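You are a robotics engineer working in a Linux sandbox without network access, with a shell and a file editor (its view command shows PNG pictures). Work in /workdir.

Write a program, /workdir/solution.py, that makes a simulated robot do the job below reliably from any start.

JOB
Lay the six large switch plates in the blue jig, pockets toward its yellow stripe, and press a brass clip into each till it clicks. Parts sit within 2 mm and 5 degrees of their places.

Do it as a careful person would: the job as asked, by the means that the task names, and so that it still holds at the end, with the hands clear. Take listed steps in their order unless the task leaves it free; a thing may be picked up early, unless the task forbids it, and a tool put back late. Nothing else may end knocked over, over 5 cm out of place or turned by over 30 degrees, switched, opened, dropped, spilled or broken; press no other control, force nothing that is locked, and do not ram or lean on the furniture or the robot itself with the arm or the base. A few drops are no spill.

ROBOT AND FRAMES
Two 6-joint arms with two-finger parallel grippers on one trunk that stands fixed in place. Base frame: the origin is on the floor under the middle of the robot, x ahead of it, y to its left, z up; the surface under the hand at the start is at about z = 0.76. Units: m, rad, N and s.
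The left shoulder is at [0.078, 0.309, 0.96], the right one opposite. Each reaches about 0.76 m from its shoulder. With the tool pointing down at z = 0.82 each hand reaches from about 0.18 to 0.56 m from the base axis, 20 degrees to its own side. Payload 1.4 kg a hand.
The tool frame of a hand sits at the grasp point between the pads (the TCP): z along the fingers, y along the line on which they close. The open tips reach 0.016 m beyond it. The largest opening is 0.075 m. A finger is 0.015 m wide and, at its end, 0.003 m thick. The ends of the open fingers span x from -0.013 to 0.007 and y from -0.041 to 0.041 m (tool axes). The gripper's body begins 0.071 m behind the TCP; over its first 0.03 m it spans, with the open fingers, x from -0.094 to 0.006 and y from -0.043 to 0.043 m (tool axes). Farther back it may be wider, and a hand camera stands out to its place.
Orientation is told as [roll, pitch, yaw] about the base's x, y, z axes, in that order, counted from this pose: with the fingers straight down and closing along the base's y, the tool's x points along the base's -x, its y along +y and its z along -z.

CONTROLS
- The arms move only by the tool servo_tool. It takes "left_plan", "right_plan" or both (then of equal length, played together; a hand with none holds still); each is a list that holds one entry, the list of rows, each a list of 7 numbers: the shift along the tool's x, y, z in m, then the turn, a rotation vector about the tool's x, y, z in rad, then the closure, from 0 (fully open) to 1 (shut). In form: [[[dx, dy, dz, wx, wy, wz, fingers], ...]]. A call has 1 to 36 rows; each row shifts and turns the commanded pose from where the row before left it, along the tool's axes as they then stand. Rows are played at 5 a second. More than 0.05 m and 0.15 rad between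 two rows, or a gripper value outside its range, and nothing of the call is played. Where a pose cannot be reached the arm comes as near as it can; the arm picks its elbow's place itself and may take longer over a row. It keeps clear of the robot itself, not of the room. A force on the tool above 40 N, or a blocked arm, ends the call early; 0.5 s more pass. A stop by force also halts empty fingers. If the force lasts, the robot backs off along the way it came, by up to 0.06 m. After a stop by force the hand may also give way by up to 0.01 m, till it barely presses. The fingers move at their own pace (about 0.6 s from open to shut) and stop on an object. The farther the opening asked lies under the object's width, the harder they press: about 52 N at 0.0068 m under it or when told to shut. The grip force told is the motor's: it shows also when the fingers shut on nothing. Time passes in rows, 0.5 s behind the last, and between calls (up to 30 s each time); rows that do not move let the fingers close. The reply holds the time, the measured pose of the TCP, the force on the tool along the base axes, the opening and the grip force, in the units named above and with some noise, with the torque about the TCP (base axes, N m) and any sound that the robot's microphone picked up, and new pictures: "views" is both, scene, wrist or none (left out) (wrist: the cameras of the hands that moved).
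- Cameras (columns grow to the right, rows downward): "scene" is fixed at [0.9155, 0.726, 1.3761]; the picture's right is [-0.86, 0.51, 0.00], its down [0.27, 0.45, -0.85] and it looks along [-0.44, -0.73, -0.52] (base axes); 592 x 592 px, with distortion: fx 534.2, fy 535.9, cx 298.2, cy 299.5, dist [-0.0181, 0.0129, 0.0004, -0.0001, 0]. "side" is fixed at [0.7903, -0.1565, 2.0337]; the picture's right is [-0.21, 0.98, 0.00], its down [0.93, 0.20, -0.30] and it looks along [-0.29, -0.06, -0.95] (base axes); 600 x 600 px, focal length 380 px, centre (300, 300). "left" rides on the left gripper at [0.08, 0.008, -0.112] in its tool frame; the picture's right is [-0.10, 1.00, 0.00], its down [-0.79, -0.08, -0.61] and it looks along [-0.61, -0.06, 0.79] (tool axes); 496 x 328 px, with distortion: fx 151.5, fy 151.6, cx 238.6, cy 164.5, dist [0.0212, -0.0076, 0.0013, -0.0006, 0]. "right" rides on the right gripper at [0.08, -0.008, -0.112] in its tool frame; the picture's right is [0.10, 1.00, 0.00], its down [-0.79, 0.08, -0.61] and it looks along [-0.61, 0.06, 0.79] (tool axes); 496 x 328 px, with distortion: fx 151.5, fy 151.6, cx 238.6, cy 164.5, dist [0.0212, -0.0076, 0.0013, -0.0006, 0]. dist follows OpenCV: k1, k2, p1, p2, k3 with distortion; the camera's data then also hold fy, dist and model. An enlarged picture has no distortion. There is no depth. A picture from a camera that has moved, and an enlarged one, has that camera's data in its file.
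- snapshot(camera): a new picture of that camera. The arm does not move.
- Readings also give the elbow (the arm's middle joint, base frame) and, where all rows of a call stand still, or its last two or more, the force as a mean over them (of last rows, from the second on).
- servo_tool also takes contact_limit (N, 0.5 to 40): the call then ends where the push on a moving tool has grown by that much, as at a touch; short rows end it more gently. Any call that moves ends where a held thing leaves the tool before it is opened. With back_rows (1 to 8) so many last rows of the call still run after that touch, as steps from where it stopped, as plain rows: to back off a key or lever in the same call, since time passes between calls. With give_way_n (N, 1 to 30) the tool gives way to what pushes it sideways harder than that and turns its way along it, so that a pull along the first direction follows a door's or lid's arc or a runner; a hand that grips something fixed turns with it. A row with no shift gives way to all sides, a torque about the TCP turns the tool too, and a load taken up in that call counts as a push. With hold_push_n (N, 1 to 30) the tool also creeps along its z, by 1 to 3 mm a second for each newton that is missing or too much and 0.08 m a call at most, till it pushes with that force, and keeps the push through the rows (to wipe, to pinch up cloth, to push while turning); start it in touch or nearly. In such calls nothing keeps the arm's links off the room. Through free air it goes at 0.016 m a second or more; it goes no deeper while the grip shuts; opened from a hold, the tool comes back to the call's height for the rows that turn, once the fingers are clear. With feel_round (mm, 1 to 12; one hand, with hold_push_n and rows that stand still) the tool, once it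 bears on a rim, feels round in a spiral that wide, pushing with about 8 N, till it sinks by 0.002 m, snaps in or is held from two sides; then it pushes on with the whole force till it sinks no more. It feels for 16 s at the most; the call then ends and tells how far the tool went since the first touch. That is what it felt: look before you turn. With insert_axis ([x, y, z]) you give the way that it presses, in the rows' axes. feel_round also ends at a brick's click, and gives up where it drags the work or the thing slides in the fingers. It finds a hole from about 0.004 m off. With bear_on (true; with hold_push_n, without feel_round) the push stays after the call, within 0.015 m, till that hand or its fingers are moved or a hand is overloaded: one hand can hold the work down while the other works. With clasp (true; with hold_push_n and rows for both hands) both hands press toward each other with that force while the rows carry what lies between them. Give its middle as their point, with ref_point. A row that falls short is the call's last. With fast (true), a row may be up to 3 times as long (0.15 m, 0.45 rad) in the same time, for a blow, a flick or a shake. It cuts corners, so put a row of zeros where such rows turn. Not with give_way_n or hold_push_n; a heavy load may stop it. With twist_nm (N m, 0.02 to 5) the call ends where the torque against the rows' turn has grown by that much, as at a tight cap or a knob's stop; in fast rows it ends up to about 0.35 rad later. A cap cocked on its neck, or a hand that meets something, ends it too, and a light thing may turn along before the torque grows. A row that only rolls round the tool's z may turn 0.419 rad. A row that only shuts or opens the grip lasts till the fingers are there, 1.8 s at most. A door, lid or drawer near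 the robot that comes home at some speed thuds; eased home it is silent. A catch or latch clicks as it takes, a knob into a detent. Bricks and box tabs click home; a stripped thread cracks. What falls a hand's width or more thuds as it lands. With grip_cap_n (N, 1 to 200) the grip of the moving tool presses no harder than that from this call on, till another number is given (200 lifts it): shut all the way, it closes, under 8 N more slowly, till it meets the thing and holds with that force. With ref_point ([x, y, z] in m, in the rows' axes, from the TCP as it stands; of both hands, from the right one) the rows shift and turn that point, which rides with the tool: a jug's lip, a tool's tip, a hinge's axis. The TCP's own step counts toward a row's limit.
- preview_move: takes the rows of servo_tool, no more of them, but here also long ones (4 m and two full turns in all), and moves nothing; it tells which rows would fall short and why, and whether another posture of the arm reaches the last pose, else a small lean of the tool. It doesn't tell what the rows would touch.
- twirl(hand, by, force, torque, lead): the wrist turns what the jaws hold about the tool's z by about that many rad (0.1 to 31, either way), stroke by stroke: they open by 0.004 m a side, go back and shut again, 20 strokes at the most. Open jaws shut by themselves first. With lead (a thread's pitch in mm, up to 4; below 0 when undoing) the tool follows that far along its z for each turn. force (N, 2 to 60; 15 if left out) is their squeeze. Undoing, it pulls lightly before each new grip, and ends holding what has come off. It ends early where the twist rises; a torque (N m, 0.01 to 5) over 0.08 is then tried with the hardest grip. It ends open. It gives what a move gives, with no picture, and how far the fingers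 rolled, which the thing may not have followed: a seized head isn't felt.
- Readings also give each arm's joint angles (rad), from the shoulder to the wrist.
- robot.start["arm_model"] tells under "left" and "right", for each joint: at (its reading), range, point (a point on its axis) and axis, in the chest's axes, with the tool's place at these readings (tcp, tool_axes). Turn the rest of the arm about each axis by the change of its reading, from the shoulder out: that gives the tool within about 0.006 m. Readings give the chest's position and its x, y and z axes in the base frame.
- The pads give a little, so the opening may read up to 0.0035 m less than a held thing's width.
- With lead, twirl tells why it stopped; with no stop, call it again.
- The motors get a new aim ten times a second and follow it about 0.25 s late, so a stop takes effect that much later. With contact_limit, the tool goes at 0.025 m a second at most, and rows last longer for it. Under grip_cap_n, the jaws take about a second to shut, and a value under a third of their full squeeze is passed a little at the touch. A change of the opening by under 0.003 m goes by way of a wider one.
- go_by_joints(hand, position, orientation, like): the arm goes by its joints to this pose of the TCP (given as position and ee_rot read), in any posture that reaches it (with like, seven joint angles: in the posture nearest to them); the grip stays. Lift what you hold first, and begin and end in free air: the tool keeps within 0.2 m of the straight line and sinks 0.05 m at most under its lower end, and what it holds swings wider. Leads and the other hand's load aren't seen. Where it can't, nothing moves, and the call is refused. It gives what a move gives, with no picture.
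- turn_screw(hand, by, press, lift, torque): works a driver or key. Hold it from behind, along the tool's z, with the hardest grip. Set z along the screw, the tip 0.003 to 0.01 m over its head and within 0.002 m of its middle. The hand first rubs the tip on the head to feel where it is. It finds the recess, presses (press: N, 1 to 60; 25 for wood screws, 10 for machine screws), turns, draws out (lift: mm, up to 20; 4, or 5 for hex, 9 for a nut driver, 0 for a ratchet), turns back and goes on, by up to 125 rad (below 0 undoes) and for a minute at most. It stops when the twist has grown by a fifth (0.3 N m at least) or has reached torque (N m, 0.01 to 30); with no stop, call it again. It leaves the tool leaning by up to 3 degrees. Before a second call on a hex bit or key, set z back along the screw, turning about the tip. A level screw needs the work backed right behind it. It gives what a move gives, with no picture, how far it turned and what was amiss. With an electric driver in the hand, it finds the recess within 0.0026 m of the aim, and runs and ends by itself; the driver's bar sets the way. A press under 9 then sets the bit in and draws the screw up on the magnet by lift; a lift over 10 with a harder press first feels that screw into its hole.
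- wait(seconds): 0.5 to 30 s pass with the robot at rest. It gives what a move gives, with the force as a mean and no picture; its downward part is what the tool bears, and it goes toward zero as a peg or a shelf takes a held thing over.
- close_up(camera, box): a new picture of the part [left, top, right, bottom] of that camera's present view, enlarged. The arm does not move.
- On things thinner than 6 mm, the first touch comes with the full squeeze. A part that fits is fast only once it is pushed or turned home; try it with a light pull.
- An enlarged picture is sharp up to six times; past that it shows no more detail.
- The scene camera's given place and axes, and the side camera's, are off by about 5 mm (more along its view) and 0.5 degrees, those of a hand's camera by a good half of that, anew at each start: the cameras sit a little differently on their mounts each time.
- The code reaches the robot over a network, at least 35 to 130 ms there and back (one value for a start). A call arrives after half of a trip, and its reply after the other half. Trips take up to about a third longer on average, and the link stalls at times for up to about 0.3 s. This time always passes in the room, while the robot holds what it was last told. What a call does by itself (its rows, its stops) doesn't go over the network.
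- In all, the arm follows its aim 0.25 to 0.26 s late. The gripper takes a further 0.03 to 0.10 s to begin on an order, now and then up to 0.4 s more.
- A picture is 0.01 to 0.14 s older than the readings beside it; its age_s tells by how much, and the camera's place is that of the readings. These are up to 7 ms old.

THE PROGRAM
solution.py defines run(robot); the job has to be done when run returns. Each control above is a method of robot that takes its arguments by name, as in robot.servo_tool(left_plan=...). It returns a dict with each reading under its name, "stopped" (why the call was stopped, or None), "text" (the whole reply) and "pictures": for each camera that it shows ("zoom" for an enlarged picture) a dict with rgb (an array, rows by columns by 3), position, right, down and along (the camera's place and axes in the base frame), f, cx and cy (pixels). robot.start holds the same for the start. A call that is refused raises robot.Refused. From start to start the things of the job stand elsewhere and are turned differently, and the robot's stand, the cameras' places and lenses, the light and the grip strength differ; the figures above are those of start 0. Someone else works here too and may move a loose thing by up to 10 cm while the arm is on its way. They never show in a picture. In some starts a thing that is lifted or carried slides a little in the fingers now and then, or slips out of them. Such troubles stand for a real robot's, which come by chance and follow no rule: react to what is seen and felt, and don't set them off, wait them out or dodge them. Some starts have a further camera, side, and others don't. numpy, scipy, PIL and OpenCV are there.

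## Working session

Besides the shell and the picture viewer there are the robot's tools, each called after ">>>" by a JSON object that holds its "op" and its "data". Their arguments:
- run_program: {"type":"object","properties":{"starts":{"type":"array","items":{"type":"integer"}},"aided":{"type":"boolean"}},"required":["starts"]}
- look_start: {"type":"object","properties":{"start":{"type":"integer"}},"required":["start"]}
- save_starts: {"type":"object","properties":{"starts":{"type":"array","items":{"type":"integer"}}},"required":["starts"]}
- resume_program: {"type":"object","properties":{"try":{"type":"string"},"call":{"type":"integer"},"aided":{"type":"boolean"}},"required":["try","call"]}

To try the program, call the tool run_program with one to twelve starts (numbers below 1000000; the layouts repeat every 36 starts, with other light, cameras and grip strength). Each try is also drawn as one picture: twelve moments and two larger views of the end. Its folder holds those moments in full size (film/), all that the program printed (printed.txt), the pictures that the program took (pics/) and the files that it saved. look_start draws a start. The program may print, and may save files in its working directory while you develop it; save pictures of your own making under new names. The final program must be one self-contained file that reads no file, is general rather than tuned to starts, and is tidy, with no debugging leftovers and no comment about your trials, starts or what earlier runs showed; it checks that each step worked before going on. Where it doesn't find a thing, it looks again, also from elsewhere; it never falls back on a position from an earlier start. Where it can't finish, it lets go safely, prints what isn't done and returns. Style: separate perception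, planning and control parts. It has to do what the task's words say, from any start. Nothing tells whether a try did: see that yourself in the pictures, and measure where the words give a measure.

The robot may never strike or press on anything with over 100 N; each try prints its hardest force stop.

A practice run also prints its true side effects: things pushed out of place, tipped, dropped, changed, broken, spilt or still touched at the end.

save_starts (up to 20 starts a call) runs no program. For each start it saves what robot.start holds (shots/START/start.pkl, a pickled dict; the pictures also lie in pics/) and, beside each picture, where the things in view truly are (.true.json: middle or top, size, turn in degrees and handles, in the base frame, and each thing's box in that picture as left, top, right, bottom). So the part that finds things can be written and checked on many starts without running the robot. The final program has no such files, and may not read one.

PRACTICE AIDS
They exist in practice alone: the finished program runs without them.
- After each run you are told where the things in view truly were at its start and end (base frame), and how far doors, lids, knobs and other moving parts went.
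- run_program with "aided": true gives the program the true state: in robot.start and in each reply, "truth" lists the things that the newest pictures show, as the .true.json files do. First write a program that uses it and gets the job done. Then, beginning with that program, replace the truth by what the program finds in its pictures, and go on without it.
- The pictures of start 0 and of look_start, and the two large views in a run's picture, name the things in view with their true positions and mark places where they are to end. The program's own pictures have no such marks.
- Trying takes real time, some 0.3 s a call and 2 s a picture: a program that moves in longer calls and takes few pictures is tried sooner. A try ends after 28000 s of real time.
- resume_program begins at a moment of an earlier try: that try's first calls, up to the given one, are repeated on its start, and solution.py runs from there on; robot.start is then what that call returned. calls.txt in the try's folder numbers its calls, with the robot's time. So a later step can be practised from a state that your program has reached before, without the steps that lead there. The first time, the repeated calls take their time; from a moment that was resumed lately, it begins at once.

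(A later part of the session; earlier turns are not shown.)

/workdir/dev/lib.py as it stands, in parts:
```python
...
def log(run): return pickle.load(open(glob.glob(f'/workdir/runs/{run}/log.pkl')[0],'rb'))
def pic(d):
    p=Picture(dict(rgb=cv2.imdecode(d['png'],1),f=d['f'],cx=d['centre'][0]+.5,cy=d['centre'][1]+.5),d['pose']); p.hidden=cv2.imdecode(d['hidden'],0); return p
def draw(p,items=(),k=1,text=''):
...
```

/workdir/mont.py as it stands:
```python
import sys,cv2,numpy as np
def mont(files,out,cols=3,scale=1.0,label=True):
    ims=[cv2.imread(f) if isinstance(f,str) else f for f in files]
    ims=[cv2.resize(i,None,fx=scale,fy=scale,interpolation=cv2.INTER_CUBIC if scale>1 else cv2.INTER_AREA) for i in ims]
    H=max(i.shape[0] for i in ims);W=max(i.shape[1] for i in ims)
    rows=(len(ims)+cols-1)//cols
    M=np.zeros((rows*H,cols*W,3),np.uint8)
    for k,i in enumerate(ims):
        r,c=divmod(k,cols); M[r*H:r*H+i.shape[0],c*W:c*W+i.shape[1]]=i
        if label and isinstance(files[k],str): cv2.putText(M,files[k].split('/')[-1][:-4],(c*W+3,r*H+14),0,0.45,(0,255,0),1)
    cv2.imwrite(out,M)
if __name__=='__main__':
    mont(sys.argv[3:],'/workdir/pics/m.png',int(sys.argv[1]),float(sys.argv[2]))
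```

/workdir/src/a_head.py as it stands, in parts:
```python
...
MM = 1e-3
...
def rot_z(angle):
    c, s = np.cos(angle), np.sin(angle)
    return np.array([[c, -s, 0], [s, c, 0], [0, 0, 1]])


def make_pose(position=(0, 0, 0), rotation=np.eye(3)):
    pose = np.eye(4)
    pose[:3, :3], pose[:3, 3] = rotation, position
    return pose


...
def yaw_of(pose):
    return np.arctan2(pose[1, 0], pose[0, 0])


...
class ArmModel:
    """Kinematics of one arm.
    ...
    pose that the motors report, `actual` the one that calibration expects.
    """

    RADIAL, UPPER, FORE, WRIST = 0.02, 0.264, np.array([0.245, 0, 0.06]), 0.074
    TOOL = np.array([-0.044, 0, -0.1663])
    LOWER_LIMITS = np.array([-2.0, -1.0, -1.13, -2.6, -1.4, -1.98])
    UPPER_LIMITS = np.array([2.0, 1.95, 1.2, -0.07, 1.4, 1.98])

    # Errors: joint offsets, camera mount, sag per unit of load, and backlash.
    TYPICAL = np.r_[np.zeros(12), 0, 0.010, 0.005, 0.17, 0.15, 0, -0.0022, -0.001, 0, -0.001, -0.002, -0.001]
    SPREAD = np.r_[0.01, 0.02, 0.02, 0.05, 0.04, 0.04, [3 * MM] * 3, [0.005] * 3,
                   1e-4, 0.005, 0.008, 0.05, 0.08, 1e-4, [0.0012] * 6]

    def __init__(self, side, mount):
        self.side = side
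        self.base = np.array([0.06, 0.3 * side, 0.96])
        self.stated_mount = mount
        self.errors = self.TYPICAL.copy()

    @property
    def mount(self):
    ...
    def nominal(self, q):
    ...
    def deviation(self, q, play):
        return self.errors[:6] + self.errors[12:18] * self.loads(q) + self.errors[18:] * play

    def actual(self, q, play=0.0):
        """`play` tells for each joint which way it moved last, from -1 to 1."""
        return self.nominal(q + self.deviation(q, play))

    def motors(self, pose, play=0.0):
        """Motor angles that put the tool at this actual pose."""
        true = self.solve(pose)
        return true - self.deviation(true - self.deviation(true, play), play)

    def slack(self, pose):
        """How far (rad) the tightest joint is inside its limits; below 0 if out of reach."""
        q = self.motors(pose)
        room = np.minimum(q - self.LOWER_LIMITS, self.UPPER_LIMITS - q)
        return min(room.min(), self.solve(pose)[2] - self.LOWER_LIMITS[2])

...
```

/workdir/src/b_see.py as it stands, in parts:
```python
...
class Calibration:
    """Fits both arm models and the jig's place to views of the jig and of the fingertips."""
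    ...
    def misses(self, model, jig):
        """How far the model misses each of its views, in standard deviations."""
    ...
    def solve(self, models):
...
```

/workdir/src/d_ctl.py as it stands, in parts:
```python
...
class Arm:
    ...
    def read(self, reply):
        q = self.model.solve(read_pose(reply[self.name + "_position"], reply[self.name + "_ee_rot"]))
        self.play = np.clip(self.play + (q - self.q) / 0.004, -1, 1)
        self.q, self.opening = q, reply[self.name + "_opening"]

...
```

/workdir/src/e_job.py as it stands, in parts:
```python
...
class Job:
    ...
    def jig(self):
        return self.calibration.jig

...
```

>>> {"op": "run_program", "data": {"starts": [4,8,22,35]}}

```text
start 4: the program ran to its end; ended at 118 s after 52 calls; force stops 0; side effects: none; picture: runs/010_start4/film.png
truly, at the start (base frame, m): large switch plate middle [0.518, -0.075, 0.765], turned 80.0 degrees; large switch plate middle [0.437, -0.223, 0.765], turned 20.0 degrees; large switch plate middle [0.452, -0.113, 0.765], turned 70.0 degrees; large switch plate middle [0.441, -0.296, 0.765], turned -105.0 degrees; large switch plate middle [0.604, -0.378, 0.765], turned -163.0 degrees; large switch plate middle [0.656, -0.247, 0.765], turned -97.0 degrees; brass contact clip middle [0.55, 0.303, 0.766], turned 106.0 degrees; brass contact clip middle [0.552, 0.024, 0.766], turned -139.0 degrees; brass contact clip middle [0.466, 0.392, 0.766], turned 109.0 degrees; brass contact clip middle [0.585, 0.357, 0.766], turned -129.0 degrees; brass contact clip middle [0.509, 0.335, 0.766], turned -104.0 degrees; brass contact clip middle [0.522, 0.402, 0.766], turned -128.0 degrees; microfibre cloth middle [0.308, -0.688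, 0.763]; press lever middle [0.566, -0.621, 1.047], turned to -0.0 degrees (shut 0.0, open 95.0); press ram middle [0.63, -0.664, 0.96], slid to -0.0 (shut 0.0, open 0.062)
truly, at the end (base frame, m): large switch plate middle [0.518, -0.075, 0.765], turned 80.0 degrees; large switch plate middle [0.437, -0.223, 0.765], turned 20.0 degrees; large switch plate middle [0.452, -0.113, 0.765], turned 70.0 degrees; large switch plate middle [0.441, -0.296, 0.765], turned -105.0 degrees; large switch plate middle [0.604, -0.378, 0.765], turned -163.0 degrees; large switch plate middle [0.656, -0.247, 0.765], turned -97.0 degrees; brass contact clip middle [0.55, 0.303, 0.766], turned 106.0 degrees; brass contact clip middle [0.552, 0.024, 0.766], turned -139.0 degrees; brass contact clip middle [0.466, 0.392, 0.766], turned 109.0 degrees; brass contact clip middle [0.585, 0.357, 0.766], turned -129.0 degrees; brass contact clip middle [0.509, 0.335, 0.766], turned -104.0 degrees; brass contact clip middle [0.522, 0.402, 0.766], turned -128.0 degrees; assembled switch plate middle [0.624, -0.158, 0.762], turned 84.0 degrees; fitted contact clip middle [0.625, -0.152, 0.763], turned 84.0 degrees; assembled switch plate middle [0.63, -0.12, 0.762], turned 85.0 degrees; fitted contact clip middle [0.631, -0.114, 0.763], turned 85.0 degrees
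truly, parts that move: press lever turns from 0 (shut) to 95 (open) degrees: -0 at the start, -0 to -0 on the way, -0 at the end; press ram slides from 0 (shut) to 62 (open) mm: -0 at the start, -0 to -0 on the way, -0 at the end
Traceback (most recent call last):
  File "solution.py", line 860, in run
    try: body(Proxy(robot))
         ~~~~^^^^^^^^^^^^^^
  File "solution.py", line 868, in body
    job = Job(robot); job.calibrate(); c = job.calibration
                      ~~~~~~~~~~~~~^^
  File "solution.py", line 822, in calibrate
    self.view_fingertips(arm)
    ~~~~~~~~~~~~~~~~~~~~^^^^^
  File "solution.py", line 816, in view_fingertips
    raise Setback(f"the {arm.name} camera does not show its fingertips")
<run_path>.Setback: the right camera does not show its fingertips

t 118 calls 52 cpu 16

start 8: the program ran to its end; ended at 284 s after 183 calls; force stops 0; side effects: none; picture: runs/010_start8/film.png
truly, at the start (base frame, m): large switch plate middle [0.556, -0.312, 0.765], turned -59.0 degrees; large switch plate middle [0.432, -0.168, 0.765], turned -15.0 degrees; large switch plate middle [0.539, -0.427, 0.765], turned -110.0 degrees; large switch plate middle [0.483, -0.027, 0.765], turned -10.0 degrees; large switch plate middle [0.565, -0.196, 0.765], turned 135.0 degrees; large switch plate middle [0.558, -0.095, 0.765], turned -90.0 degrees; brass contact clip middle [0.569, -0.016, 0.766], turned 81.0 degrees; brass contact clip middle [0.369, 0.221, 0.766], turned -139.0 degrees; brass contact clip middle [0.545, 0.18, 0.766], turned 177.0 degrees; brass contact clip middle [0.615, 0.045, 0.766], turned 118.0 degrees; brass contact clip middle [0.466, 0.226, 0.766], turned 56.0 degrees; brass contact clip middle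 [0.606, 0.15, 0.766], turned 86.0 degrees; contact clip middle [0.51, 0.042, 0.765], turned 129.0 degrees; contact clip middle [0.527, 0.04, 0.765], turned 106.0 degrees; contact clip middle [0.516, 0.054, 0.765], turned 108.0 degrees; contact clip middle [0.513, 0.07, 0.765], turned -134.0 degrees
truly, at the end (base frame, m): large switch plate middle [0.556, -0.312, 0.765], turned -59.0 degrees; large switch plate middle [0.432, -0.168, 0.765], turned -15.0 degrees; large switch plate middle [0.539, -0.427, 0.765], turned -110.0 degrees; large switch plate middle [0.483, -0.027, 0.765], turned -10.0 degrees; large switch plate middle [0.565, -0.196, 0.765], turned 135.0 degrees; large switch plate middle [0.558, -0.095, 0.765], turned -90.0 degrees; brass contact clip middle [0.569, -0.016, 0.766], turned 81.0 degrees; brass contact clip middle [0.369, 0.221, 0.766], turned -139.0 degrees; brass contact clip middle [0.545, 0.18, 0.766], turned 177.0 degrees; brass contact clip middle [0.615, 0.045, 0.766], turned 118.0 degrees; brass contact clip middle [0.466, 0.226, 0.766], turned 56.0 degrees; brass contact clip middle [0.606, 0.15, 0.766], turned 86.0 degrees; contact clip middle [0.513, 0.07, 0.765], turned -134.0 degrees; contact clip middle [0.522, 0.086, 0.765], turned -161.0 degrees; contact clip middle [0.516, 0.054, 0.765], turned 108.0 degrees; contact clip middle [0.51, 0.042, 0.765], turned 129.0 degrees
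truly, parts that move: press lever turns from 0 (shut) to 95 (open) degrees: -0 at the start, -0 to -0 on the way, -0 at the end
jig [ 0.394 -0.002  0.772] -0.008042567786180743
left 10 [np.float64(1.6), np.float64(1.6), np.float64(2.2), np.float64(1.9), np.float64(18.9), np.float64(0.6), np.float64(1.5), np.float64(1.4), np.float64(2.1), np.float64(0.5)] [-17. -31.  14. -21.  22.  18.  -3.  -4.  -0.  -2.  -3.  -1.  -0.  14.   6. 156. 166.   0.  -3.  -0.  -1.  -0.  -2.  -2.]
right 10 [np.float64(2.7), np.float64(1.3), np.float64(3.8), np.float64(1.0), np.float64(3.6), np.float64(1.1), np.float64(1.5), np.float64(1.2), np.float64(2.9), np.float64(0.5)] [ -8. -19.   3.   9. -11. -46.  -0.   4.   2.  -3.  -5.  -4.  -0.  14.   7. 171. 191.   0.  -3.  -1.  -0.  -1.  -2.  -1.]
every row is in reach
left hand would fall short: row 1 (row 1: the arm would meet the robot's body; short by 0.027 m and 0.0 rad; no clear posture reaches the last pose from here)
t: 284.0
left_position: [0.3902, 0.1058, 0.8194]
left_ee_rot: [0.009, 0.061, -0.009]
left_force: [-0.6, 0.7, -1.8]
left_torque: [0.0, -0.03, -0.01]
left_opening: 0.0616
left_gripper_force: 0.1
left_joint angles: [0.473, 0.761, 0.0, 1.435, 1.005, 1.552, 0.463]
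left_elbow: [0.2384, 0.2081, 1.1519]
rig [ -0.896 -20.127 -14.209  10.758  -1.398   1.643] [ -0.087 -27.12  -30.863  92.87    0.481  -0.622]
t 284 calls 183 cpu 16

start 22: the program ran to its end; ended at 302 s after 200 calls; force stops 0; side effects: none; picture: runs/010_start22/film.png
truly, at the start (base frame, m): large switch plate middle [0.446, -0.318, 0.765], turned -13.0 degrees; large switch plate middle [0.433, -0.373, 0.765], turned 11.0 degrees; large switch plate middle [0.522, -0.374, 0.765], turned -95.0 degrees; large switch plate middle [0.541, -0.294, 0.765], turned 58.0 degrees; large switch plate middle [0.663, -0.471, 0.765], turned -83.0 degrees; large switch plate middle [0.525, -0.208, 0.765], turned 93.0 degrees; brass contact clip middle [0.321, -0.225, 0.766], turned -95.0 degrees; brass contact clip middle [0.462, 0.154, 0.766], turned 125.0 degrees; brass contact clip middle [0.555, 0.168, 0.766], turned -121.0 degrees; brass contact clip middle [0.548, -0.144, 0.766], turned 92.0 degrees; brass contact clip middle [0.543, 0.245, 0.766], turned -93.0 degrees; brass contact clip middle [0.482, 0.09, 0.766], turned -153.0 degrees; contact clip middle [0.513, -0.03, 0.765], turned -134.0 degrees; contact clip middle [0.51, -0.058, 0.765], turned 129.0 degrees; contact clip middle [0.516, -0.046, 0.765], turned 108.0 degrees; contact clip middle [0.522, -0.014, 0.765], turned -161.0 degrees
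truly, at the end (base frame, m): large switch plate middle [0.446, -0.318, 0.765], turned -13.0 degrees; large switch plate middle [0.433, -0.373, 0.765], turned 11.0 degrees; large switch plate middle [0.522, -0.374, 0.765], turned -95.0 degrees; large switch plate middle [0.541, -0.294, 0.765], turned 58.0 degrees; large switch plate middle [0.663, -0.471, 0.765], turned -83.0 degrees; large switch plate middle [0.525, -0.208, 0.765], turned 93.0 degrees; brass contact clip middle [0.321, -0.225, 0.766], turned -95.0 degrees; brass contact clip middle [0.462, 0.154, 0.766], turned 125.0 degrees; brass contact clip middle [0.555, 0.168, 0.766], turned -121.0 degrees; brass contact clip middle [0.548, -0.144, 0.766], turned 92.0 degrees; brass contact clip middle [0.543, 0.245, 0.766], turned -93.0 degrees; brass contact clip middle [0.482, 0.09, 0.766], turned -153.0 degrees; contact clip middle [0.513, -0.03, 0.765], turned -134.0 degrees; contact clip middle [0.522, -0.014, 0.765], turned -161.0 degrees; contact clip middle [0.516, -0.046, 0.765], turned 108.0 degrees; contact clip middle [0.51, -0.058, 0.765], turned 129.0 degrees
jig [ 0.392 -0.108  0.772] -0.03126822406646517
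left 10 [np.float64(1.5), np.float64(0.3), np.float64(1.4), np.float64(1.5), np.float64(0.7), np.float64(1.0), np.float64(1.2), np.float64(1.3), np.float64(1.5), np.float64(0.6)] [-35. -24.   2. -37.  11. -58.  -2.   1.   1.  -3.   1.  -1.   0.  15.   3. 159. 141.   0.  -3.  -1.  -0.  -0.  -2.  -1.]
right 9 [np.float64(2.4), np.float64(1.7), np.float64(1.2), np.float64(0.8), np.float64(1.4), np.float64(0.7), np.float64(0.7), np.float64(1.9), np.float64(0.5)] [-27. -16.   2.  40. -14. -68.  -0.   1.  -2.   2.  -3.  -7.   0.  12.   4. 178. 129.   0.  -3.  -1.  -0.  -0.  -2.  -1.]
every row is in reach
left hand would fall short: row 1 (row 1: the arm would meet the robot's body; short by 0.02 m and 0.0 rad; no clear posture reaches the last pose from here)
t: 302.1
left_position: [0.3997, 0.0063, 0.8264]
left_ee_rot: [0.033, 0.038, 0.065]
left_force: [0.1, -1.2, -0.9]
left_torque: [-0.01, -0.02, 0.0]
left_opening: 0.062
left_gripper_force: 0.1
left_joint angles: [0.649, 1.011, 0.0, 0.942, 1.239, 1.571, 0.712]
left_elbow: [0.2533, 0.1544, 1.0971]
right [  0.078 -22.428  -7.429   9.854   0.209  -0.145] [  0.187 -21.93  -63.704  83.569  -0.849  -0.154]
t 302 calls 200 cpu 13

start 35: the program ran to its end; ended at 268 s after 174 calls; force stops 0; side effects: none; picture: runs/010_start35/film.png
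truly, at the start (base frame, m): large switch plate middle [0.475, -0.142, 0.765], turned -8.0 degrees; large switch plate middle [0.432, -0.333, 0.765], turned 0.0 degrees; large switch plate middle [0.526, -0.368, 0.765], turned 176.0 degrees; large switch plate middle [0.717, -0.418, 0.765], turned 148.0 degrees; large switch plate middle [0.543, -0.294, 0.765], turned 45.0 degrees; large switch plate middle [0.514, -0.221, 0.765], turned 170.0 degrees; brass contact clip middle [0.28, 0.115, 0.766], turned -154.0 degrees; brass contact clip middle [0.552, -0.123, 0.766], turned 55.0 degrees; brass contact clip middle [0.48, 0.143, 0.766], turned -26.0 degrees; brass contact clip middle [0.528, 0.25, 0.766], turned -136.0 degrees; brass contact clip middle [0.57, 0.142, 0.766], turned -84.0 degrees; brass contact clip middle [0.503, 0.195, 0.766], turned -54.0 degrees; press lever middle [0.566, -0.771, 1.047], turned to -0.0 degrees (shut 0.0, open 95.0); microfibre cloth middle [0.307, -0.838, 0.763]
truly, at the end (base frame, m): large switch plate middle [0.475, -0.142, 0.765], turned -8.0 degrees; large switch plate middle [0.432, -0.333, 0.765], turned 0.0 degrees; large switch plate middle [0.526, -0.368, 0.765], turned 176.0 degrees; large switch plate middle [0.717, -0.418, 0.765], turned 148.0 degrees; large switch plate middle [0.543, -0.294, 0.765], turned 45.0 degrees; large switch plate middle [0.514, -0.221, 0.765], turned 170.0 degrees; brass contact clip middle [0.28, 0.115, 0.766], turned -154.0 degrees; brass contact clip middle [0.552, -0.123, 0.766], turned 55.0 degrees; brass contact clip middle [0.48, 0.143, 0.766], turned -26.0 degrees; brass contact clip middle [0.528, 0.25, 0.766], turned -136.0 degrees; brass contact clip middle [0.57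, 0.142, 0.766], turned -84.0 degrees; brass contact clip middle [0.503, 0.195, 0.766], turned -54.0 degrees; contact clip middle [0.513, 0.02, 0.765], turned -134.0 degrees; contact clip middle [0.522, 0.036, 0.765], turned -161.0 degrees; contact clip middle [0.516, 0.004, 0.765], turned 108.0 degrees; contact clip middle [0.51, -0.008, 0.765], turned 129.0 degrees
truly, parts that move: press lever turns from 0 (shut) to 95 (open) degrees: -0 at the start, -0 to -0 on the way, -0 at the end
jig [ 0.392 -0.058  0.772] -0.032716682642164686
left 10 [np.float64(2.1), np.float64(0.9), np.float64(1.0), np.float64(1.2), np.float64(1.6), np.float64(0.7), np.float64(2.2), np.float64(1.0), np.float64(1.7), np.float64(0.7)] [-49. -13.  -7. -33.  52. -31.  -2.  -4.  -3.   0.  -4.  -1.  -0.   9.   4. 170. 156.   0.  -3.  -0.  -1.  -0.  -3.  -2.]
right 10 [np.float64(4.2), np.float64(3.5), np.float64(1.9), np.float64(1.8), np.float64(4.8), np.float64(1.4), np.float64(2.7), np.float64(1.5), np.float64(2.3), np.float64(1.0)] [-26.  -2.  -8.  46. -13.  -4.   0.  -2.  -1.  -2.  -6.  -3.  -0.  12.   3. 171. 140.  -0.  -4.  -1.   0.  -1.  -3.  -2.]
every row is in reach
left hand would fall short: row 1 (row 1: the arm would meet the robot's body; short by 0.025 m and 0.0 rad; no clear posture reaches the last pose from here)
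t: 268.0
left_position: [0.3935, 0.0583, 0.8204]
left_ee_rot: [-0.002, 0.082, 0.045]
left_force: [1.5, -1.0, -1.0]
left_torque: [0.0, -0.05, 0.02]
left_opening: 0.0624
left_gripper_force: 0.0
left_joint angles: [0.548, 0.869, 0.0, 1.241, 1.098, 1.524, 0.593]
left_elbow: [0.2503, 0.1821, 1.1254]
righ [  0.704 -23.733  -6.789   5.632  -2.805  -2.832] [ -0.69  -17.719 -42.163  84.477   0.589  -4.296]
t 268 calls 174 cpu 13
```

```bash
cd /workdir; cat > /tmp/v.py <<'E'
exec(open('/workdir/dev/lib.py').read())
for s in (8,22,35):
    L=log(f'010_start{s}'); e=[e for e in L if e['tag']=='cal'][0]
    ms=[ArmModel(sd,m) for sd,m in zip((1,-1),e['mounts'])]; c=Calibration(ms)
    for m,v,t in zip(ms,e['views'],e['tips']): c.jig_views[m]=v; c.tip_views[m]=t
    for m in ms:
        c.jig=e['jig']@make_pose((0,0,0),rot_z(-yaw_of(e['jig'])))
        for k in range(3): c.solve([m])
        print(s,c.jig[:2,3],round(yaw_of(c.jig),4),(m.errors*1e3).round()[:12])
    c.solve(ms); print('  ',c.jig[:2,3],round(yaw_of(c.jig),4),[round(m.errors[0],4) for m in ms])
    print(np.array(c.misses(ms[1],c.jig)[:-2]).round(1)); print(c.misses(ms[1],c.jig)[-2:])
L=log('010_start4'); ims=[]
for e in L:
    if e['tag']=='tips':
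        im=draw(pic(e['picture']))
        if e['pixels'] is not None:
            for u in e['pixels']: cv2.circle(im,tuple(u.astype(int)),3,(0,0,255))
        ims.append(im)
mont(ims,'pics/m.png',4,0.7)
E
python3 /tmp/v.py
```

```text
8 [0.4   0.003] 0.0137 [  0. -25.   8. -19.  22.  22.  -4.  -3.  -0.  -2.  -2.  -1.]
8 [0.392 0.001] -0.0018 [  0. -19.   3.   9. -10. -48.  -0.   4.   2.  -3.  -5.  -4.]
   [ 0.394 -0.002] -0.008 [np.float64(-0.0168), np.float64(-0.008)]
[[ 0.3 -1.7  1.   2.7  1.3  1.1]
 [-0.2 -0.   0.2  1.3  0.  -0. ]
 [-1.3  0.8  1.6 -0.4 -3.8  1.5]
 [ 0.6 -0.8 -1.   0.6  0.9 -0.5]
 [ 0.7  0.3  0.4 -0.7  1.5 -3.6]
 [ 0.6  1.  -0.4  0.5  0.9  0.9]
 [-0.4  0.2 -1.2 -0.4 -1.5 -0.3]
 [-0.7  0.2 -1.  -0.1  0.  -1.2]]
[array([ 1.142,  0.398, -2.893,  0.282]), array([ 0.305, -0.367,  0.219, -0.541])]
22 [ 0.406 -0.096] 0.0043 [  0. -22.  -1. -36.  12. -58.  -2.   1.   1.  -3.   1.  -1.]
22 [ 0.385 -0.099] -0.0042 [  0. -20.   6.  39. -13. -69.  -0.   1.  -2.   2.  -3.  -8.]
   [ 0.392 -0.108] -0.0313 [np.float64(-0.0352), np.float64(-0.0275)]
[[-0.2 -0.5 -0.9  2.4  0.1  0.4]
 [-1.  -0.   0.1 -1.7 -0.5 -0.7]
 [-0.2  1.2  1.  -0.2 -0.2  0.5]
 [ 0.  -0.4 -0.6 -0.8  0.4 -0.4]
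 [ 0.9  1.4  0.6  1.4  0.1 -0. ]
 [-0.1 -0.5 -0.1  0.  -0.3  0.7]
 [ 0.1 -0.7 -0.6 -0.4 -0.3 -0.5]]
[array([ 1.87 ,  0.315, -1.732, -0.333]), array([-0.238,  0.469,  0.207, -0.501])]
35 [ 0.409 -0.041] 0.0128 [  0. -15.  -4. -35.  53. -35.  -1.  -4.  -3.  -0.  -5.  -1.]
35 [ 0.384 -0.051] -0.003 [  0.  -9.  -2.  45. -13.  -1.  -0.  -2.  -1.  -2.  -4.  -2.]
   [ 0.392 -0.058] -0.0327 [np.float64(-0.0492), np.float64(-0.0265)]
[[-0.3 -0.7  0.7  4.2 -0.1  0.6]
 [-3.5 -1.3  0.1 -1.5 -0.  -0.5]
 [-0.4  0.4  0.2  0.5 -1.9  0.6]
 [ 0.6 -1.  -0.3  0.5  1.8  0. ]
 [-0.4  0.7  0.4 -0.2  1.9 -4.8]
 [ 0.2  0.4 -0.4  1.4  0.7  0.8]
 [ 0.3  0.1 -0.7 -0.2 -2.7  0.6]
 [ 1.5  0.6 -1.3  0.5 -0.6  0.3]]
[array([ 2.275,  0.804, -2.095,  0.263]), array([-0.323, -1.036,  0.265, -0.493])]
```

```bash
cd /workdir; python3 dev/a5.py 2>&1 | grep -v sag | cut -c1-200
```

```text
0 l 19 19 [0.33 0.28 0.33 0.2  0.31 0.28] J [ 0.3851 -0.0485  0.0037] dq [  1. -28.  14.  30.  -5. -24.] mnt [ 1.5 -0.9 -3.8 -5.9  1.8  1.2] 
0 r 24 24 [0.36 0.32 0.28 0.32 0.51 0.21] J [ 0.3844 -0.0527  0.0001] dq [  6.  -8.  -0.  39. -21.  24.] mnt [-1.7  0.2  2.3 -3.1  1.3  2.2] 
5 l 20 20 [0.28 0.32 0.48 0.29 0.62 0.25] J [0.3941 0.0527 0.0003] dq [  4. -20.   2.  -1.  -5. -48.] mnt [-1.3 -1.9 -5.3 -5.7 -0.3  0.8] 
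5 r 15 15 [0.26 0.34 0.32 0.51 0.55 0.24] J [ 0.3734  0.054  -0.0001] dq [-0. 19.  9. 66. 12. 29.] mnt [ 0.4  0.5 -1.   1.5  1.6  0.9] 
11 l 19 19 [0.32 0.45 0.25 0.32 0.27 0.27] J [0.3878 0.0973 0.0023] dq [ 3. -9.  0. 26. -8. 49.] mnt [ 0.6 -3.5 -0.4 -2.2  6.2  2.7] 
11 r 16 15 [0.42 0.36 0.79 0.64 0.68 0.25] J [ 0.4008  0.1055 -0.0025] dq [ -1.  -7. -25. -50.  16. -40.] mnt [-1.5  3.3  0.5 -4.2 -6.3 -2.6] 
17 l 13 12 [0.26 0.42 0.74 0.33 0.84 0.37] J [0.3961 0.0516 0.0013] dq [-10. -13.  10.  -8.  36. -23.] mnt [ 0.4 -0.6 -1.3 -3.4 -0.7 -0.4] 
17 r 22 22 [0.35 0.3  0.35 0.34 0.29 0.17] J [ 0.3933  0.0517 -0.0005] dq [  6. -21.  15. -10. -19. -23.] mnt [ 0.9  0.1 -2.6 -2.2  2.4  2.5] 
```

View /workdir/pics/m.png

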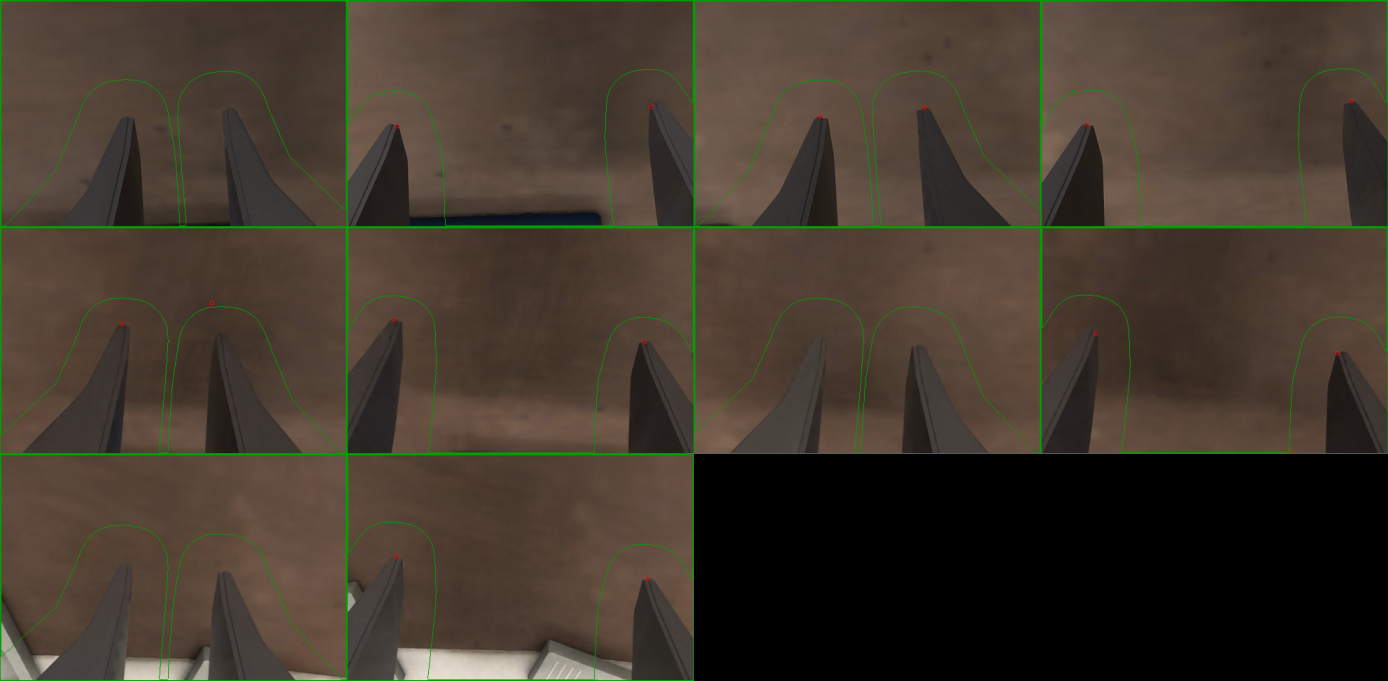

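```bash
cd /workdir; python3 - <<'E'
s=open('src/a_head.py').read()
s=s.replace('''    # Errors: joint offsets, camera mount, sag per unit of load, and backlash.
    TYPICAL = np.r_[np.zeros(12), 0, 0.010, 0.005, 0.17, 0.15, 0, -0.0022, -0.001, 0, -0.001, -0.002, -0.001]
    SPREAD = np.r_[0.01, 0.02, 0.02, 0.05, 0.04, 0.04, [3 * MM] * 3, [0.005] * 3,
                   1e-4, 0.005, 0.008, 0.05, 0.08, 1e-4, [0.0012] * 6]
''','''    # Errors: joint offsets, camera mount, sag per unit of load, backlash, and the base's place.
    TYPICAL = np.r_[np.zeros(12), 0, 0.012, 0.005, 0.17, 0.16, 0,
                    -0.003, -0.001, -0.0003, -0.0007, -0.002, -0.0013, np.zeros(3)]
    SPREAD = np.r_[0.008, 0.02, 0.02, 0.05, 0.04, 0.04, [3 * MM] * 3, [0.005] * 3,
                   1e-4, 0.004, 0.006, 0.03, 0.05, 1e-4, [0.001] * 6, 10 * MM, 10 * MM, 5 * MM]
''')
s=s.replace('''self.errors[18:] * play''','''self.errors[18:24] * play''')
s=s.replace('''        return self.nominal(q + self.deviation(q, play))''','''        return make_pose(self.errors[24:]) @ self.nominal(q + self.deviation(q, play))''')
s=s.replace('''        true = self.solve(pose)
''','''        true = self.solve(make_pose(-self.errors[24:]) @ pose)
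''')
s=s.replace('''        return min(room.min(), self.solve(pose)[2] - self.LOWER_LIMITS[2])''','''        return min(room.min(), q[2] + self.errors[2] - self.LOWER_LIMITS[2])''')
open('src/a_head.py','w').write(s)
E
cat > /tmp/v.py <<'E'
exec(open('/workdir/dev/lib.py').read())
for s in (8,22,35):
    L=log(f'010_start{s}'); e=[e for e in L if e['tag']=='cal'][0]
    ms=[ArmModel(sd,m) for sd,m in zip((1,-1),e['mounts'])]; c=Calibration(ms)
    for m,v,t in zip(ms,e['views'],e['tips']): c.jig_views[m]=v; c.tip_views[m]=t
    c.jig=e['jig']@make_pose((0,0,0),rot_z(-yaw_of(e['jig'])))
    c.solve(ms); print(s,c.jig[:2,3],round(yaw_of(c.jig),4))
    for m in ms: print((m.errors*1e3).round(), np.sqrt((np.array(c.misses(m,c.jig)[:-2])**2).mean(0)).round(1),np.ravel(c.misses(m,c.jig)[-2:]).round(1))
    print([round(e['fit']['score'],2) for e in L if e['tag']=='jig'])
    for e in L:
        if e['tag']=='settled': print('(%.1f %d)'%(e['e'],e['n']),end='')
    print()
S=[e for s in (8,22,35) for e in log(f'010_start{s}') if e['tag']=='settle']
print('first miss rms',np.sqrt(np.mean([e['m0']**2 for s in (8,22,35) for e in log(f'010_start{s}') if e['tag']=='settled'],0))*1e3)
C=np.array([e['change'] for e in S])*1e3;M=np.array([e['moved'] for e in S])*1e3;P=np.array([e['push'] for e in S])
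for j in range(6):
    print(j,'idle rms %.1f'%np.sqrt((M[C[:,j]==0,j]**2).mean()),end=' | ')
    for lo,hi in((0,2),(2,4),(4,7),(7,12),(12,50)):
        m=(abs(C[:,j])>lo)&(abs(C[:,j])<=hi); r=M[m,j]*np.sign(C[m,j])
        if m.sum(): print('%d-%d n%d stuck %.2f err %.1f+-%.1f'%(lo,hi,m.sum(),(r<1).mean(),(r-abs(C[m,j]))[r>=1].mean() if (r>=1).any() else 0,(r-abs(C[m,j]))[r>=1].std() if (r>=1).any() else 0),end=' | ')
    print()
E
python3 /tmp/v.py
```

```text
8 [0.394 0.002] 0.0042
[ -7. -26.   8. -20.  22.  21.  -4.  -3.  -0.  -2.  -2.  -1.  -0.  13.   5. 157. 159.   0.  -3.  -1.  -1.  -0.  -2.  -2.  -4.   1.   0.] [0.7 2.2 1.1 5.3 1.6 6.7] [ 2.1  0.6 -1.8 -0.  -0.5 -0.3  0.5 -0.4]
[  6. -11.   4.   4. -10. -48.  -0.   3.   2.  -3.  -5.  -4.  -0.  12.   6. 167. 166.   0.  -3.  -1.  -0.  -0.  -2.  -2.   4.  -1.   3.] [0.5 0.6 0.8 1.1 1.7 1.4] [ 1.1  0.5 -2.9  0.4  0.2 -0.3  0.2 -0.4]
[np.float64(0.99), np.float64(0.97), np.float64(0.98), np.float64(0.69), np.float64(1.0), np.float64(0.96), np.float64(0.99), np.float64(0.99), np.float64(0.89), np.float64(0.94), np.float64(0.89), np.float64(1.0), np.float64(0.95), np.float64(0.98)]
(1.0 1)(0.9 2)(0.9 7)(0.6 7)(0.5 1)(0.6 2)(0.6 6)(0.9 1)(1.3 12)(0.8 5)(0.9 11)(0.9 6)
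22 [ 0.395 -0.099] -0.0031
[ -6. -15.   4. -45.  12. -59.  -2.   1.   1.  -3.  -0.  -1.  -0.  13.   4. 152. 156.   0.  -3.  -1.  -1.  -0.  -2.  -1. -10.   0.   3.] [0.8 0.3 0.6 0.7 0.8 0.6] [ 1.   0.3 -1.5  1.   0.2 -0.5 -0.1 -0.5]
[  2. -17.   8.  35. -13. -70.  -0.   1.  -2.   2.  -3.  -8.   0.  13.   5. 169. 154.  -0.  -3.  -1.  -0.  -1.  -2.  -1.  10.  -0.   2.] [0.3 0.7 0.6 1.2 0.3 0.5] [ 1.8  0.3 -1.7 -0.3 -0.4  0.4  0.3 -0.4]
[np.float64(0.98), np.float64(0.98), np.float64(0.97), np.float64(0.93), np.float64(1.0), np.float64(0.99), np.float64(0.99), np.float64(0.95), np.float64(0.89), np.float64(0.96), np.float64(0.5), np.float64(1.0), np.float64(0.95), np.float64(0.99)]
(1.0 2)(1.0 4)(0.9 5)(0.9 7)(0.7 10)(1.0 5)(3.0 12)(1.0 7)(2.4 12)(0.9 2)(0.8 1)(2.9 12)
35 [ 0.394 -0.047] 0.0018
[-10. -13.  -1. -40.  52. -36.  -1.  -4.  -3.  -1.  -5.  -1.   0.  10.   5. 166. 173.  -0.  -3.  -1.  -1.  -0.  -2.  -2. -11.  -2.   2.] [0.3 0.6 0.8 0.5 0.9 1. ] [ 1.6 -0.1 -1.6  0.6  0.  -0.   0.3 -0.5]
[  5.  -1.  -1.  39. -12.  -1.   0.  -2.  -1.  -3.  -5.  -2.   0.  12.   5. 154. 173.   0.  -3.  -2.  -0.  -1.  -2.  -1.  11.   2.   3.] [1.1 0.5 0.6 1.6 1.4 1.7] [ 2.3  1.  -2.1  0.4 -0.3 -0.9  0.2 -0.4]
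[np.float64(0.99), np.float64(0.96), np.float64(0.95), np.float64(0.94), np.float64(1.0), np.float64(0.97), np.float64(0.99), np.float64(0.93), np.float64(0.86), np.float64(0.9), np.float64(0.86), np.float64(1.0), np.float64(0.96), np.float64(0.99)]
(0.9 3)(0.8 1)(0.8 2)(0.8 9)(0.8 3)(0.8 1)(1.3 12)(0.8 1)(0.9 3)(1.0 6)(0.9 5)(1.2 12)
first miss rms [1.037 1.499 1.393 2.737 3.9   2.982]
0 idle rms 1.3 | 2-4 n1 stuck 0.00 err -0.1+-0.0 | 4-7 n11 stuck 0.00 err -1.8+-0.9 | 
1 idle rms 1.4 | 2-4 n37 stuck 0.41 err 0.4+-3.2 | 4-7 n30 stuck 0.33 err -1.5+-2.2 | 7-12 n6 stuck 0.17 err -4.0+-3.1 | 
2 idle rms 2.6 | 7-12 n1 stuck 0.00 err 4.8+-0.0 | 12-50 n1 stuck 0.00 err 17.2+-0.0 | 
3 idle rms 2.0 | 0-2 n7 stuck 0.00 err 2.3+-2.3 | 2-4 n50 stuck 0.10 err 3.2+-3.0 | 4-7 n42 stuck 0.10 err 2.3+-2.8 | 7-12 n2 stuck 0.00 err 0.9+-0.8 | 12-50 n2 stuck 0.00 err -1.3+-0.4 | 
4 idle rms 1.2 | 0-2 n21 stuck 0.29 err 2.5+-1.5 | 2-4 n44 stuck 0.25 err 2.1+-2.3 | 4-7 n21 stuck 0.05 err 0.7+-2.6 | 7-12 n16 stuck 0.00 err 1.8+-2.6 | 12-50 n3 stuck 0.00 err -0.2+-2.9 | 
5 idle rms 1.2 | 0-2 n35 stuck 0.31 err 2.1+-2.2 | 2-4 n34 stuck 0.09 err 1.0+-1.7 | 4-7 n15 stuck 0.00 err -0.2+-2.8 | 
```

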